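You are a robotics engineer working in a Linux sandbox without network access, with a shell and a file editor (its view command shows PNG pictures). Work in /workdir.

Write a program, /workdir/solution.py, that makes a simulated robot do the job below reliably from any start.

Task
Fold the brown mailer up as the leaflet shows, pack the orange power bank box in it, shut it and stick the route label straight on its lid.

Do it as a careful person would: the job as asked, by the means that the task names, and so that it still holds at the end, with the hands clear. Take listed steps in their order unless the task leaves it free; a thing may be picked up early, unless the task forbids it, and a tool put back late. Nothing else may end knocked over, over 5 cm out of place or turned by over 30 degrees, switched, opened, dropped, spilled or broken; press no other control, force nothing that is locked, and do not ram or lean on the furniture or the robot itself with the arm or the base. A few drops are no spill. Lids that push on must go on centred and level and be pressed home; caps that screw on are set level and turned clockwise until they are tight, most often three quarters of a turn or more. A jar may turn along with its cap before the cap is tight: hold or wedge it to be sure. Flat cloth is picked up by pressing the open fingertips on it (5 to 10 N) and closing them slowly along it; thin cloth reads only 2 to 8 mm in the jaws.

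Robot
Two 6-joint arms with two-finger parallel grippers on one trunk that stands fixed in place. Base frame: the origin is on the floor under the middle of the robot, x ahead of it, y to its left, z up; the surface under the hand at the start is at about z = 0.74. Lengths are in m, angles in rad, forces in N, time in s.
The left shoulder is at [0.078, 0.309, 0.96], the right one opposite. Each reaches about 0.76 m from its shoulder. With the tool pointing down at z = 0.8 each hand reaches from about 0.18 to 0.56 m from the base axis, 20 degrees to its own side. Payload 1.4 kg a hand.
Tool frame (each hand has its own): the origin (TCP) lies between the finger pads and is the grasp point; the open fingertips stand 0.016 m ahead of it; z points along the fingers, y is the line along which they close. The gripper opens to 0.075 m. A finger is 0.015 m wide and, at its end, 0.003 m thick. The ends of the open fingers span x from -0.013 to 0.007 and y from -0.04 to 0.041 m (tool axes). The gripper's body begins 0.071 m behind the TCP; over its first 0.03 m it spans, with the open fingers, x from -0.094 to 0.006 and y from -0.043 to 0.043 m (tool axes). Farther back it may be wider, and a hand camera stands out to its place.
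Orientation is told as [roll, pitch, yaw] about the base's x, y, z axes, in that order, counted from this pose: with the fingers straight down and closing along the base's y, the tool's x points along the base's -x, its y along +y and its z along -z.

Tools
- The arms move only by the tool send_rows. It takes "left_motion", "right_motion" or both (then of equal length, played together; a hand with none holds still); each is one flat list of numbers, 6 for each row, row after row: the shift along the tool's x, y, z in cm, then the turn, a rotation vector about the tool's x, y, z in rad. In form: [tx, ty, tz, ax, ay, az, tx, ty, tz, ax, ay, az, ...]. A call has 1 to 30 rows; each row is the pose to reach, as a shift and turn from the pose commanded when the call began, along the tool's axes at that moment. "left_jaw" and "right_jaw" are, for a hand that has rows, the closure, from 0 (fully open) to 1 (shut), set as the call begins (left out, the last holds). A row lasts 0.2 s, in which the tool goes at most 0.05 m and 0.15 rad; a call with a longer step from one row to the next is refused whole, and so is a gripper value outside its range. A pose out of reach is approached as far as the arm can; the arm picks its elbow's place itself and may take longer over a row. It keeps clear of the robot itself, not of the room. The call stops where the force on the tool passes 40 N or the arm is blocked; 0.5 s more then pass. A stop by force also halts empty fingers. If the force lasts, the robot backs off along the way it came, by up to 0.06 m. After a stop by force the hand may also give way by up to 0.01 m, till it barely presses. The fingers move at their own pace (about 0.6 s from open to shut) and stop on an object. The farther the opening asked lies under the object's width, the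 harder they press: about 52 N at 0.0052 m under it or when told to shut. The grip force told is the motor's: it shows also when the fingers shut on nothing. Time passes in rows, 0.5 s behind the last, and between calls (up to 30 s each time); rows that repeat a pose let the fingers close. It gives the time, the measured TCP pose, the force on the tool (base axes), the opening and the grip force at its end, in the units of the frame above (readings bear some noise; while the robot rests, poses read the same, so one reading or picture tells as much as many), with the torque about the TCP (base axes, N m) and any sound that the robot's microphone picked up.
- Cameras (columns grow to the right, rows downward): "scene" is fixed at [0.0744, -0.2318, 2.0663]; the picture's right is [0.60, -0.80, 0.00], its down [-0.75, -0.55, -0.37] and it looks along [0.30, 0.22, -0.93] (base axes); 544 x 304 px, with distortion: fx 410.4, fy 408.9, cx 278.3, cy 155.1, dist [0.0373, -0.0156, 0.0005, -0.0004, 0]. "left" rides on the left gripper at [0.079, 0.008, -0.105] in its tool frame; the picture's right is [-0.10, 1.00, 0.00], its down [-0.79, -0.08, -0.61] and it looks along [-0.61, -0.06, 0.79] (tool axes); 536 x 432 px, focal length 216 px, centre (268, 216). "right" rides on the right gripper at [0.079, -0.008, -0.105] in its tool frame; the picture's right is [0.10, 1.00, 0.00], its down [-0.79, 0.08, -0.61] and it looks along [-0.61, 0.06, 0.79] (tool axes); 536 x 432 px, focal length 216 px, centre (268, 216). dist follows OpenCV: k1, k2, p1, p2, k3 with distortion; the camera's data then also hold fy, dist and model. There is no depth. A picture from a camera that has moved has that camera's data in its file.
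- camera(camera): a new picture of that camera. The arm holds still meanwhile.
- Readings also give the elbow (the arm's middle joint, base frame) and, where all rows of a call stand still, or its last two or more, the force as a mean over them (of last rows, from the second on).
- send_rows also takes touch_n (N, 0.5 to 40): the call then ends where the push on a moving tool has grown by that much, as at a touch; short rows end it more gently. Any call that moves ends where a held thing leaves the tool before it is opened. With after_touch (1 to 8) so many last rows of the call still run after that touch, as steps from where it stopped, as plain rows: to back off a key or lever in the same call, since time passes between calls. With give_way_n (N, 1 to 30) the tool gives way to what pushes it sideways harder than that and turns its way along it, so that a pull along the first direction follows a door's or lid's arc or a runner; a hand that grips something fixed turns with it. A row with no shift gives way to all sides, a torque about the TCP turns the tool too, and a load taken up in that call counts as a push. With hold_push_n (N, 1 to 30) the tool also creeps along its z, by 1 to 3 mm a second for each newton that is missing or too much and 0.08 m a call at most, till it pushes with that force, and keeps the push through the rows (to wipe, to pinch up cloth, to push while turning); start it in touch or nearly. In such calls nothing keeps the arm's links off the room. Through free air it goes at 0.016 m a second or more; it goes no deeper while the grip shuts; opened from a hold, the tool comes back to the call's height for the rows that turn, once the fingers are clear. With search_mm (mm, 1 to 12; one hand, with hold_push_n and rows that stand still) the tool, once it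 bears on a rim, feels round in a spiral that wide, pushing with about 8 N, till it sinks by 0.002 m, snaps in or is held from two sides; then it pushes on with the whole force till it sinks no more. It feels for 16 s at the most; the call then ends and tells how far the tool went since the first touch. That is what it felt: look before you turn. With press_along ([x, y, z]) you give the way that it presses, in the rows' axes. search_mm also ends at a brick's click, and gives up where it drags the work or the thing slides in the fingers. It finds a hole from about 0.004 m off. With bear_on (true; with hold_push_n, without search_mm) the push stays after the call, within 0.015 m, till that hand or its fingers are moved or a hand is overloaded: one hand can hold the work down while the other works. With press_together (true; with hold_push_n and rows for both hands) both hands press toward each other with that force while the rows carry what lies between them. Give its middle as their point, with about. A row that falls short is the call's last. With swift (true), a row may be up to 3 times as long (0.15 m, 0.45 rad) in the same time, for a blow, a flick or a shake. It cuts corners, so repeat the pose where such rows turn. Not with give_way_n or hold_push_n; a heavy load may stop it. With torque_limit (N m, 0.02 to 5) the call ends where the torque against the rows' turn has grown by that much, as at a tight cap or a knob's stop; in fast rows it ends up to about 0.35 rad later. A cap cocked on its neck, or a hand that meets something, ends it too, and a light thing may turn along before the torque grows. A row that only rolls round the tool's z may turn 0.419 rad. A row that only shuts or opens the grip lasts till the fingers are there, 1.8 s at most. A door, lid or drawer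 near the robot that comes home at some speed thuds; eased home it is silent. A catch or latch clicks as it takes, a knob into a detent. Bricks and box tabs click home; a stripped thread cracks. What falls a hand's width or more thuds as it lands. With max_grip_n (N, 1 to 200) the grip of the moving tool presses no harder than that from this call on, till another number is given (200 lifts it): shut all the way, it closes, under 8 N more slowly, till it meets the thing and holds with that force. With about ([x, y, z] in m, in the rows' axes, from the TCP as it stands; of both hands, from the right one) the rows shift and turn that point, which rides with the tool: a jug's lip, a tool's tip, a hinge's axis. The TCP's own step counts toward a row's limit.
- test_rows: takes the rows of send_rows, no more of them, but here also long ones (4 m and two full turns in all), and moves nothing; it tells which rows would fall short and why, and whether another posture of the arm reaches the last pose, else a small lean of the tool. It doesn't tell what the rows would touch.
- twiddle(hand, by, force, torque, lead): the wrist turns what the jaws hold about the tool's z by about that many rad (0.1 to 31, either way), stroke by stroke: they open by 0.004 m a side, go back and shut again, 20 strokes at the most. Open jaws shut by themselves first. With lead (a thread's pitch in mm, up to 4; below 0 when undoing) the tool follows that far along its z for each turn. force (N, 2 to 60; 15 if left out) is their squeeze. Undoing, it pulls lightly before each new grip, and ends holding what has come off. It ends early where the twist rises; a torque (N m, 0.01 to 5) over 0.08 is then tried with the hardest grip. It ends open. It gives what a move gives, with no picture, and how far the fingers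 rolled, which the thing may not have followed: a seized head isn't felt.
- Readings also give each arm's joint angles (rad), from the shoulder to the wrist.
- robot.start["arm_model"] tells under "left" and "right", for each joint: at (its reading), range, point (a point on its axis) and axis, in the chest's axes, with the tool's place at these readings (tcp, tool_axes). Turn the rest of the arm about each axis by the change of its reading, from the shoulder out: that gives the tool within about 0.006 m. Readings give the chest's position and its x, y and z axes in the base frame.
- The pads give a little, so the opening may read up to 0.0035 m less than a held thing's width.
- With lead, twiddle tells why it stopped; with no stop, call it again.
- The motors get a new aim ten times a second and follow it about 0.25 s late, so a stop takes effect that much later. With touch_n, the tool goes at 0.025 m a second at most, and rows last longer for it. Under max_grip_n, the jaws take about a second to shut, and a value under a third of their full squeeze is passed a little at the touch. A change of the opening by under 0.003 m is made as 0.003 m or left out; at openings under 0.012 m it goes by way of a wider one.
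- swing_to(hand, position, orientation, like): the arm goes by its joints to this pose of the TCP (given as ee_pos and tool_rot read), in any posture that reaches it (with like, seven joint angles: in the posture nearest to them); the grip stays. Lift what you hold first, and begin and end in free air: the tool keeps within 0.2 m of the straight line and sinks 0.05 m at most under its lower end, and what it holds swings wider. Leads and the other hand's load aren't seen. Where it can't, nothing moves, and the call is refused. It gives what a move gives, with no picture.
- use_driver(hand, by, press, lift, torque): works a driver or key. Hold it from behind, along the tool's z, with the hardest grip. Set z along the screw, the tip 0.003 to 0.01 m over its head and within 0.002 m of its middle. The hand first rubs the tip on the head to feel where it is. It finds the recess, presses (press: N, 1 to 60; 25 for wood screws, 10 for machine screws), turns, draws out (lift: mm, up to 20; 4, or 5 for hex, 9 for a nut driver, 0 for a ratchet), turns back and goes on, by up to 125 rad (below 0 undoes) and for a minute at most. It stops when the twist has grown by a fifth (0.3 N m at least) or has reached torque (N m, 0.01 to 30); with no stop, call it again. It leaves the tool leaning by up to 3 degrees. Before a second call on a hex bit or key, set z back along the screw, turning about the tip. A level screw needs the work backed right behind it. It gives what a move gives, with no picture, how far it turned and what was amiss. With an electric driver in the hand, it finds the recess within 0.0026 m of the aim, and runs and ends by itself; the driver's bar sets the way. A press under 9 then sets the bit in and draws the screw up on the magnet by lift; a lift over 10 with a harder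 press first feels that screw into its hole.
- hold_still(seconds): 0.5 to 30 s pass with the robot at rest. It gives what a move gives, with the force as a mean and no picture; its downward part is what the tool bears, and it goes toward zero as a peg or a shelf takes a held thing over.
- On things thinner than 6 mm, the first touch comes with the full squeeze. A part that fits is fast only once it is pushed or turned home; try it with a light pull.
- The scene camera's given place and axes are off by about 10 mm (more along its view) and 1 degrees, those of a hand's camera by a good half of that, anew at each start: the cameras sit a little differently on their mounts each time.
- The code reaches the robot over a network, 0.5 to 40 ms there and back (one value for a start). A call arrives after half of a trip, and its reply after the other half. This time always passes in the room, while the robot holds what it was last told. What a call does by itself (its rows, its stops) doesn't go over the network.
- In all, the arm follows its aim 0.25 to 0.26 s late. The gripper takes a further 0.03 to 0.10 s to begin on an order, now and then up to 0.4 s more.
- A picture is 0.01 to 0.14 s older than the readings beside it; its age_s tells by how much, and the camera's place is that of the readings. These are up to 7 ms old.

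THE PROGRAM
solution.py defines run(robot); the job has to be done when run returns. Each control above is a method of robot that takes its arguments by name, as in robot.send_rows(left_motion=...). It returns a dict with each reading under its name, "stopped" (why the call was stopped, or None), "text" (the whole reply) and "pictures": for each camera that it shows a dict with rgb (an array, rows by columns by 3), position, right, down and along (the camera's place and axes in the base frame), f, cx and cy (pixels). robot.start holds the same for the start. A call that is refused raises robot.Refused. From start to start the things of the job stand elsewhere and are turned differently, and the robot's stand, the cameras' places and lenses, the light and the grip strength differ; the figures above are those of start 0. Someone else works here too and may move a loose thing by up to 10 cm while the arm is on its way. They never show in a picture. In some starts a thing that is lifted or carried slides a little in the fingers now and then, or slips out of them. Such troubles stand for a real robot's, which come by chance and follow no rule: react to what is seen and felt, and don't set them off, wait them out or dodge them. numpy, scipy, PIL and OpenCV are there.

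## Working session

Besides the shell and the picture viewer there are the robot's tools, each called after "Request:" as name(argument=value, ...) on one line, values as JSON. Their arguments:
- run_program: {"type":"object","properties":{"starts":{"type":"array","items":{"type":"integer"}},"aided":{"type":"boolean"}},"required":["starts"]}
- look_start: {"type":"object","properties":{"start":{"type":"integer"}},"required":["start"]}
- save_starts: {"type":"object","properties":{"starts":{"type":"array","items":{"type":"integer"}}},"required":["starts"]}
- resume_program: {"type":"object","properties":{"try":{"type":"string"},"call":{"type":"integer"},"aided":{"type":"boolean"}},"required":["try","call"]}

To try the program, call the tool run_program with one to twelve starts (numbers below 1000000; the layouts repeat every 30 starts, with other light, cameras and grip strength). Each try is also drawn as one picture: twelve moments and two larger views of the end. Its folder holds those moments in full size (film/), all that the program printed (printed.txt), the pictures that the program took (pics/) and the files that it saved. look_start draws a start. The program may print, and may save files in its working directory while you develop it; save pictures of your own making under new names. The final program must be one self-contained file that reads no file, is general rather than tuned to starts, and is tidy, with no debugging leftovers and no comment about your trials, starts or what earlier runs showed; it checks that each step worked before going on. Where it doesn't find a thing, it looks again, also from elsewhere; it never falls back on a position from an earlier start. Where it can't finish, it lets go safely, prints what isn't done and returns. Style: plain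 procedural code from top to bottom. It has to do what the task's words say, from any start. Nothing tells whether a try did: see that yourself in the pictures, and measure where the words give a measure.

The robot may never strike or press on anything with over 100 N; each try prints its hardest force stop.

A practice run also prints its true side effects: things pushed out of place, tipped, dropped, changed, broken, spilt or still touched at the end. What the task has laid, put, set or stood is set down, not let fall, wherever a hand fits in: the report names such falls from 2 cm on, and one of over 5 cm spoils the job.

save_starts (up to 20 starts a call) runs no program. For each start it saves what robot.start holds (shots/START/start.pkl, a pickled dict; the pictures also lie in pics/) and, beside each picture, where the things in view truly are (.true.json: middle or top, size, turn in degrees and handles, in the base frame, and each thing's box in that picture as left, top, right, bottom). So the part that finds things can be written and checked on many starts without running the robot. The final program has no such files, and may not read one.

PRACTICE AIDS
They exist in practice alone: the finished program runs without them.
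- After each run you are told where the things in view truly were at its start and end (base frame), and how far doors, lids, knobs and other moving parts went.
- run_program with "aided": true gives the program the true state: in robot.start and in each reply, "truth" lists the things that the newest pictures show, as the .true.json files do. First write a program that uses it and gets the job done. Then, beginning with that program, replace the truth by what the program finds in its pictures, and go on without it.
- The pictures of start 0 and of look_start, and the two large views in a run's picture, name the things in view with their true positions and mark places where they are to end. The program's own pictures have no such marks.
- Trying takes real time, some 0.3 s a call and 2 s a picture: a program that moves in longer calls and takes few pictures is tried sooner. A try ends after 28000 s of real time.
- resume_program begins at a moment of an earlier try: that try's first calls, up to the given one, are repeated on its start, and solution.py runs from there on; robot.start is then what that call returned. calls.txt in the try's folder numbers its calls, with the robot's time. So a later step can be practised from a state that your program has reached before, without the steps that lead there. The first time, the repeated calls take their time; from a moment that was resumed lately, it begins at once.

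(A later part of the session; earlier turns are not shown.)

```bash
cd /workdir; cat src/c_motion.py; cat harness.py dry.py solution.py tmp/p.sh tmp/q.py
```

```text
# ---------------------------------------------------------------- moving

def way(p, R, tip=TIP, push=(0, 0, 0)):
    """A waypoint: the tool's point `tip` lies at p, its axes are R, and it bears on things with `push`."""
    return SimpleNamespace(p=np.array(p, float), R=R, tip=np.array(tip, float), push=np.array(push, float))


def placed(frame, ways):
    """Waypoints given in a frame, in the base frame."""
    R = frame[:3, :3]
    return [way(apply(frame, w.p), R @ w.R, w.tip, R @ w.push) for w in ways]


def pose_of(w):
    return pose(w.p - w.R @ w.tip, w.R)


def take_readings(reply):
    for hand in HANDS:
        arm = S.arm[hand]
        R = Rotation.from_euler('xyz', reply[hand + '_tool_rot']).as_matrix() @ DOWN
        arm.read = motor_angles(hand, pose(np.array(reply[hand + '_ee_pos']) * 1e3, R))
        if not np.abs(arm.read - np.array(reply[hand + '_joint angles'])[JOINTS]).max() < 0.004:
            arm.read = np.array(reply[hand + '_joint angles'])[JOINTS]
        arm.gap, arm.squeeze = reply[hand + '_finger_gap'] * 1e3, reply[hand + '_finger_force']
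    S.text = reply['text']


def restart_from_readings(hand, command=None):
    """Plan on from where the arm is; `command` is the pose that it was last told, if not that same one."""
    arm = S.arm[hand]
    arm.command = told_pose(hand, arm.read) if command is None else command
    arm.aim, arm.lead = arm.read, np.nan_to_num(motor_angles(hand, arm.command) - arm.read)
    arm.q, arm.push = arm.read + misreading(hand, arm.read), np.zeros(3)


def send(aims, jaws=None, **options):
    """Run the motors through lists of aims, leading each joint by the lag that its friction causes."""
    poses, sources = {hand: [S.arm[hand].command] for hand in aims}, []
    for k in range(len(next(iter(aims.values())))):
        steps = {}
        for hand in aims:
            arm, change = S.arm[hand], aims[hand][k] - S.arm[hand].aim
            arm.lead = np.where(np.abs(change) > 3e-4, np.sign(change) * (arm.friction + BACKLASH), arm.lead)
            arm.aim = aims[hand][k]
            steps[hand] = difference(told_pose(hand, np.clip(arm.aim + arm.lead, LOW, HIGH)), poses[hand][-1])
        rows = 1 + int(max(max(np.linalg.norm(d[:3]) / 48, np.linalg.norm(d[3:]) / 0.145) for d in steps.values()))
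        sources += [k] * rows
        for hand, step in steps.items():
            poses[hand] += [nudged(poses[hand][-1], step * (i + 1) / rows) for i in range(rows)]
    for first in range(0, len(sources), 30):
        call = dict(options)
        for hand in aims:
            batch = inverse(S.arm[hand].command) @ np.array(poses[hand][1:][first:first + 30])
            S.arm[hand].command = poses[hand][1:][first:first + 30][-1]
            call[hand + '_motion'] = np.c_[batch[:, :3, 3] / 10, to_rotvec(batch[:, :3, :3])].ravel().tolist()
            if hand in (jaws or {}):
                call[hand + '_jaw'] = float(1 - jaws[hand] / OPEN)
        reply = S.robot.send_rows(**call)
        take_readings(reply)
        if reply['stopped'] or 'out of reach' in reply['text']:
            halted = [hand for hand in HANDS if hand in aims or f'({hand} hand)' in (reply['stopped'] or '')]
            for hand in halted:
                S.arm[hand].command, S.arm[hand].lost = told_pose(hand, S.arm[hand].read), True
            cut = re.search(r'row (\d+).*held thing left', reply['stopped'] or '')
            if cut and not S.carrying:
                return send({hand: aims[hand][sources[first + int(cut[1]) - 1]:] for hand in aims}, jaws, **options)
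            for hand in halted:
                restart_from_readings(hand)
            raise Failed(reply['stopped'] or 'the arm fell short of a pose')


def motor_aims(hand, q, tip=TIP, push=(0, 0, 0)):
    """What the motors must read for the arm to take postures and push there."""
    T, axes, points = chain(hand, q)
    return q - misreading(hand, q) + load_torques(axes, points, apply(T, tip), push) * (1 / STIFFNESS + SAG)


def move(ways, speed=100, jaws=None, extra=0, **options):
    """Move one or both hands in straight lines through lists of waypoints; speed is in mm a second."""
    aims = {hand: [] for hand in ways}
    state = {hand: (S.arm[hand].q, S.arm[hand].push) for hand in ways}
    for i in range(max(map(len, ways.values()))):
        legs, rows = {}, 1
        for hand in ways:
            w, (q, push) = ways[hand][min(i, len(ways[hand]) - 1)], state[hand]
            begin = forward(hand, q) @ pose(w.tip)
            step = difference(pose(w.p, w.R), begin)
            legs[hand] = (w, begin, step, push)
            rows = max(rows, np.linalg.norm(step[:3]) / (0.2 * speed), np.linalg.norm(step[3:]) / 0.08,
                       np.linalg.norm(w.push - push) / 4)
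        shares = np.linspace(0, 1, int(np.ceil(rows - 1e-3)) + 1)[1:]
        for hand, (w, begin, step, push) in legs.items():
            q = posture(hand, np.array([nudged(begin, step * t) for t in shares]) @ pose(-w.tip))
            if joint_margin(q).min() < -0.03:
                raise Failed(f'the {hand} hand cannot reach {np.round(w.p)}')
            aims[hand] += list(motor_aims(hand, q, w.tip, push + (w.push - push) * shares[:, None]) + extra)
            state[hand] = (q[-1], w.push)
    for hand in ways:
        S.arm[hand].q, S.arm[hand].push = state[hand]
    send(aims, jaws, **options)


def drive(hand, ways, most=20, speed=60, extra=0):
    """Go through waypoints against a springy load, making up after each for what the arm lacks, by `most` mm at most."""
    arm = S.arm[hand]
    for w in ways:
        move({hand: [w]}, speed, extra=extra)
        extra = extra + 0.8 * (arm.q - posture(hand, tool_pose(hand)))
        extra *= min(1, most / max(np.linalg.norm(apply(forward(hand, arm.q + extra), w.tip) - w.p), 1))
    return extra


def set_jaws(hand, gap, force=None):
    options = {} if force is None else {'max_grip_n': force}
    send({hand: [S.arm[hand].aim]}, {hand: gap}, **options)


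def wait(seconds):
    take_readings(S.robot.hold_still(seconds=seconds))


def settle(hand, tolerance=1.0):
    """In free air, take out what the arm still lacks to its aim."""
    arm = S.arm[hand]
    for _ in range(3):
        lacking = arm.aim - arm.read
        if np.linalg.norm(apply(forward(hand, arm.aim), TIP) - apply(forward(hand, arm.read), TIP)) < tolerance:
            return
        onward = lacking * arm.lead > 0
        back = np.where(np.abs(lacking) > 0.003, lacking - (arm.lead + lacking), arm.lead)
        arm.lead = np.where(onward, arm.lead + lacking, back)
        send({hand: [arm.aim]})


def clearance(hand, q, gap, blocks, other=None):
    """How far postures keep from the table, the trunk, the other arm and the blocks."""
    balls = arm_balls(hand, q, gap)
    other = other or arm_balls(OTHER[hand], S.arm[OTHER[hand]].q, S.arm[OTHER[hand]].gap)
    return np.minimum.reduce([gap_to_table(balls), gap_to_trunk(balls) - 10, gap_to_balls(balls, other),
                              gap_to_blocks(balls, blocks)])


def joint_path(hand, corners, per_row=1):
    """Postures along straight lines in joint space, so many to a row."""
    path = []
    for a, b in zip(corners, corners[1:]):
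        probe = forward(hand, np.linspace(a, b, 9))
        length = np.linalg.norm(np.diff(probe[:, :3, 3], axis=0), axis=1).sum()
        rows = int(max(length / 38, np.linalg.norm(b - a) / 0.13)) + 1
        path += list(np.linspace(a, b, rows * per_row + 1)[1:])


def stopovers(hand, begin, goal, count):
    """Random postures above and behind those on the direct way between two."""
    random = np.random.default_rng(0)
    T = forward(hand, begin + (goal - begin) * np.clip(random.uniform(-1, 2, (count, 1)), 0, 1))
    fingers, spread = T[:, :3, 2], random.uniform(0.1, 1, (count, 1))
    shift = spread * (Z * random.uniform(0, 300, (count, 1)) + random.normal(0, 50, (count, 3)))
    tilt = spread * (np.cross(Z, fingers) * random.random((count, 1)) + random.normal(0, 0.25, (count, 3)))
    q = posture(hand, pose(T[:, :3, 3] + shift - fingers * random.uniform(0, 90, (count, 1)), from_rotvec(tilt) @ T[:, :3, :3]))
    return q[joint_margin(q) > 0.05]


def free_path(hand, goal, gap, blocks):
    """A short path in joint space that keeps 25 mm clear, or near its two ends as far as they do."""
    ends = np.array([S.arm[hand].q, goal])
    room, places = clearance(hand, ends, gap, blocks), forward(hand, ends)[:, :3, 3]

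    def is_free(q, gain):
        away = np.linalg.norm(forward(hand, q)[:, None, :3, 3] - places, axis=-1)
        return clearance(hand, q, gap, blocks) >= np.minimum(25, (room - 2 + gain * away).min(1))

    for count, gain in ((100, 0.1), (200, 0.03), (400, 0)):
        nodes = stopovers(hand, *ends, count)
        nodes = np.vstack([ends, nodes[is_free(nodes, 2 * gain)]])
        cost = np.linalg.norm(nodes[:, None] - nodes, axis=-1) ** 1.2 + 0.4
        checked = set()
        for _ in range(400):
            lengths, toward = dijkstra(cost, indices=1, return_predecessors=True)
            if lengths[0] > 100:
                break
            route = [0]
            while route[-1] != 1:
                route.append(toward[route[-1]])
            for leg in set(zip(route, route[1:])) - checked:
                if is_free(joint_path(hand, nodes[list(leg)], 3), gain).all():
                    checked.add(leg)
                else:
                    cost[leg] = cost[leg[::-1]] = 1e3
            if checked >= set(zip(route, route[1:])):
                return joint_path(hand, nodes[route])
    raise Failed(f'the {hand} hand has no free way')


def travel(hand, goal, gap=None):
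    """Bring a hand through free air to a posture, and its jaws to an opening."""
    arm = S.arm[hand]
    if joint_margin(goal) < -0.03:
        raise Failed(f'the {hand} hand cannot reach its goal')
    path = free_path(hand, goal, max(arm.gap, gap or 0), obstacles() + panel_blocks(S.folds, S.box))
    arm.q, arm.push = goal, np.zeros(3)
    send({hand: list(motor_aims(hand, np.vstack([path, goal])))}, None if gap is None else {hand: gap})
    if arm.lost:
        command_anew(hand)


def command_anew(hand):
    """After a call that was cut short, make sure of the commanded pose again by naming one."""
    T = told_pose(hand, S.arm[hand].aim)
    take_readings(S.robot.swing_to(hand=hand, position=(T[:3, 3] / 1e3).tolist(), orientation=Rotation.from_matrix(
        T[:3, :3] @ DOWN).as_euler('xyz').tolist(), like=np.insert(S.arm[hand].aim, 2, 0).tolist()))
    restart_from_readings(hand, T)
    S.arm[hand].lost = False


def parking(hand):
    return posture(hand, pose([230, -470 * SIDE[hand], 990], pointing(-Z, [-1, SIDE[hand] * 0.6, 0])))


def park(hand, gap=None):
    if np.abs(S.arm[hand].q - parking(hand)).max() > 0.15:
        travel(hand, parking(hand), gap)


def obstacles():
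    return [block for block in (S.feeder, S.bank, S.leaflet) if block is not None]


"""dev only: truth helpers, snapshots for resume, dry run"""
import pickle,glob,copy,sys,time
import core
from core import *
np.set_printoptions(precision=1,suppress=True,linewidth=200)
TN={'front':'front wall','back':'back wall','lid':'lid','tuck':'tuck flap'}
for m,s in (('+','right '),('-','left ')):
    for a,b in (('front ear','front ear'),('back ear','back ear'),('outer','outer wall'),('top','wall top'),('inner','inner wall'),('wing','lid wing')): TN[a+m]=s+b
class Spy:
    def __init__(s,rb): s.rb=rb; s.start=rb.start; s.Refused=rb.Refused; s.n=0; s.truth={}; s.fresh=set(); s.pics=[]; s.snaps={}; s.take(rb.start); s.t=0
    def take(s,r):
        if 'left_finger_force' in r: s.last=r
        if r.get('truth'): s.fresh={t['name'] for t in r['truth']}
        for t in r.get('truth',[]): s.truth[t['name']]=t
        s.t=r.get('t',getattr(s,'t',0))
    def __getattr__(s,name):
        def f(**k):
            r=getattr(s.rb,name)(**k); s.n+=name!='test_rows'; s.take(r)
            if 'left_contact_force' in r and hasattr(S,'arm') and not getattr(S,'dry',0): open('log.txt','a').write('%d %s '%(s.n,name)+' | '.join('%s F%s push%s lag%s'%(h[0],np.round(r[h+'_contact_force']).astype(int),np.round(S.arm[h].push).astype(int),((S.arm[h].aim+S.arm[h].lead-np.array(r[h+'_joint angles'])[JOINTS])*1e3).astype(int)) for h in HANDS if h+'_motion' in k or name!='send_rows')+'\n')
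            for l in r.get('text','').split('\n'):
                if re.search('sound|heard|click|thud|microph|crack|snap',l): print('   ',s.n,l[:150])
            if not getattr(S,'dry',0) and name!='camera': open('texts.txt','a').write('#%d %s\n'%(s.n,r.get('text','')[:900]))
            if name=='camera':
                c=k['camera']; p=dict(r['pictures'][c]); s.pics.append(dict(n=s.n,camera=c,picture=p,T=S.scene if c=='scene' else tool_pose(c)@S.arm[c].mount,truth=copy.deepcopy(s.truth),fresh=set(s.fresh),box=S.box,folds=dict(S.folds),arm=copy.deepcopy(S.arm)))
            return r
        return f
def begin(robot,res=None):
    spy=Spy(robot)
    if not res: wake_up(spy); return spy
    d=pickle.load(open(glob.glob(f'/workdir/runs/{res[0]}*/snaps.pkl')[0],'rb'))[res[1]]
    S.carrying=False; vars(S).update(d['S']); S.robot=spy; spy.n=res[1]; spy.truth={**d['truth'],**spy.truth}
    old={h:S.arm[h].read for h in HANDS}; take_readings(robot.start); a,b=true_folds(d['truth']),true_folds()
    e=[max(np.abs(old[h]-S.arm[h].read).max() for h in HANDS)*1e3,np.abs(true_box()-true_box(d['truth']))[:3,3].max(),max(abs(a[k]-b[k]) for k in a)]
    if max(np.array(e)/[10,3,4])>1: print('REPLAY DIFFERS',np.array(e))
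    if e[0]>25 and not getattr(S,'dry',0): raise Failed('diverged')
    return spy
def snap(tag=''):
    r=S.robot; r.snaps[r.n]=copy.deepcopy(dict(S={k:v for k,v in vars(S).items() if k!='robot'},truth=r.truth)); print('== snap',r.n,tag,'t=%.0f'%r.t,flush=True); save()
def save(): pickle.dump(S.robot.snaps,open('snaps.pkl','wb')); pickle.dump(S.robot.pics,open('pics.pkl','wb'))
def true_box(T=None):
    t=(T or S.robot.truth)['brown mailer']; return on_table(*np.array(t['centre'][:2])*1e3,t['yaw'])
def true_folds(T=None): T=T or S.robot.truth; return {k:T.get('brown mailer '+TN[k],{}).get('now',0.) for k in NAMES[1:]}
def block(t,size): return pose(np.array(t['centre'])*1e3,turn(Z,t['yaw'])),np.array(size)/2
def true_room():
    T=S.robot.truth; S.leaflet=(pose([800,100,840]),np.array([160,450,110]))
    if 'orange power bank box' in T: S.bank=block(T['orange power bank box'],(110,50,30))
    if 'route label' in T:
        t=T['route label']; S.feeder=(on_table(*np.array(t['centre'][:2])*1e3,t['yaw'])@pose([0,32,38]),np.array([62,75,38]))
def sync():
    if not getattr(S,'dry',0): S.box=true_box()@getattr(S,'bias',np.eye(4)); S.folds=true_folds()
    if S.robot.truth['brown mailer']['tilt']>8 and not getattr(S,'dry',0): raise Failed('tilted')
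def show(tag,h=None,tip=TIP):
    r=S.robot; t=r.truth['brown mailer']; b=(inverse(S.box)@[*np.array(t['centre'])*1e3,1])[:3]-[0,0,1.5]
    f=' '.join(f"{''.join(w[0] for w in k.split()) if ' ' in k else k[:2].rstrip('+-')}{k[-1] if k[-1] in '+-' else ''}={v:.0f}"+('' if 'brown mailer '+TN[k] in r.fresh else '?') for k,v in true_folds().items() if abs(v)>1.5)
    print(r.n,tag,'' if h is None else np.round(apply(inverse(S.box)@tool_pose(h),tip)).astype(int),f,'| box',np.round(b).astype(int),'%.0f'%wrap(t['yaw']-yaw_of(S.box)),t['tilt'] or '',flush=True)
def guarded(f):
    def run(robot):
        try: f(robot)
        except Failed as e:
            import traceback; print('FAILED',[(x.name,x.lineno) for x in traceback.extract_tb(e.__traceback__)][1:4],e)
        finally: save()
    return run
import sys,os,pickle,json,runpy,glob,traceback
import harness
from harness import *
class Mock:
    class Refused(Exception): pass
    def __init__(s,n,res=None):
        st=pickle.load(open(f'/workdir/shots/{n}/start.pkl','rb')); st['truth']=json.load(open(f'/workdir/shots/{n}/pics/000_scene.true.json'))['things']
        s.start=st; s.r=dict(st); s.r['text']=''; s.t=0; s.seen={0}; s.gap={h:75 for h in HANDS}
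        s.T={h:pose(np.array(st[h+'_ee_pos'])*1e3,Rotation.from_euler('xyz',st[h+'_tool_rot']).as_matrix()@DOWN) for h in HANDS}
        if res:
            d=pickle.load(open(glob.glob(f'/workdir/runs/{res[0]}*/snaps.pkl')[0],'rb'))[int(res[1])]; s.r['truth']=list(d['truth'].values())
            S.arm=d['S']['arm']; s.T={h:d['S']['arm'][h].command for h in HANDS}; s.gap={h:d['S']['arm'][h].gap for h in HANDS}
            for h in HANDS: s.set(h,s.T[h])
            s.start=dict(s.r)
    def warn(s,t):
        l=str([f.lineno for f in traceback.extract_stack() if 'solution' in f.filename or f.filename.endswith('ops.py')])
        if l not in s.seen: s.seen.add(l); so.write('!! '+l+t+'\n')
    def set(s,h,T):
        s.T[h]=T; q=motor_angles(h,T); o=OTHER[h]
        if joint_margin(q)<-.006: s.warn(f'range {h} {np.round(q,2).tolist()}'); return
        b=arm_balls(h,q,s.gap[h]); g=gap_to_trunk(b); d=gap_to_balls(b,arm_balls(o,motor_angles(o,s.T[o]),s.gap[o]))
        if g<0 or d<0: s.warn(f'{h} trunk {g:.0f} hands {d:.0f}')
        if hasattr(S,'arm') and h in S.arm and hasattr(S.arm[h],'aim') and s.last: T=told_pose(h,S.arm[h].aim); q=S.arm[h].aim
        s.r[h+'_ee_pos']=list(T[:3,3]/1e3); s.r[h+'_tool_rot']=list(Rotation.from_matrix(T[:3,:3]@DOWN).as_euler('xyz')); s.r[h+'_joint angles']=list(np.insert(q,2,0)); s.r[h+'_finger_gap']=max(s.gap[h],2)/1e3
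    last=False
    def swing_to(s,hand,position,orientation,like=None): s.set(hand,pose(np.array(position)*1e3,Rotation.from_euler('xyz',orientation).as_matrix()@DOWN)); return s.out(2)
    def out(s,t): s.t+=t; s.r['t']=s.t; return dict(s.r)
    def send_rows(s,**k):
        T0=dict(s.T); R={h:np.reshape(k[h+'_motion'],(-1,6)) for h in HANDS if h+'_motion' in k}; n=len(next(iter(R.values())))
        for h in R: s.gap[h]=(1-k[h+'_jaw'])*75 if h+'_jaw' in k else s.gap[h]
        for i in range(n):
            s.last=i==n-1
            for h in R: s.set(h,T0[h]@pose(R[h][i,:3]*10,from_rotvec(R[h][i,3:])))
        return s.out(n*.2+.5)
    def hold_still(s,seconds): return s.out(seconds)
    def camera(s,camera): return dict(s.r)
so=sys.stdout
if __name__=='__main__':
    os.makedirs('tmp/dry',exist_ok=True); m=Mock(int(sys.argv[1]),sys.argv[2:]); os.chdir('tmp/dry'); S.dry=True
    class Q:
        def write(s,t):
            if 'FAILED' in t: s.on=1
            if getattr(s,'on',0): so.write(t)
        def flush(s): pass
    if not os.environ.get('V'): sys.stdout=Q()
    runpy.run_path('/workdir/solution.py')['run'](m)
    so.write(f'dry end t={m.t:.0f}\n')
import sys; sys.path.insert(0,'/workdir')
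from ops import *
@guarded
def run(robot):
    begin(robot,('071_start22',402)); dry=getattr(S,'dry',0); sync()
    close_lid(); park('left'); park('right'); look('scene'); snap()
    print([v for k,v in S.robot.truth.items() if 'moves' not in v])
#!/bin/bash
# print a run's log without the settled creases
sed 's/fr=[0-9?]* ba=[0-9?]* //; s/ fe[+-]=[0-9?]*//g; s/ be[+-]=[0-9?]*//g; s/ ou[+-]=[0-9?]*//g; s/ to[+-]=[0-9?]*//g; s/ in[+-]=[0-9?]*//g' /workdir/runs/$1*/printed.txt | cut -c1-200
import sys; sys.path.insert(0,'/workdir')
from ops import *
def load(run,n):
    d=pickle.load(open(glob.glob(f'/workdir/runs/{run}*/snaps.pkl')[0],'rb'))[n]; vars(S).update(d['S']); return d
```

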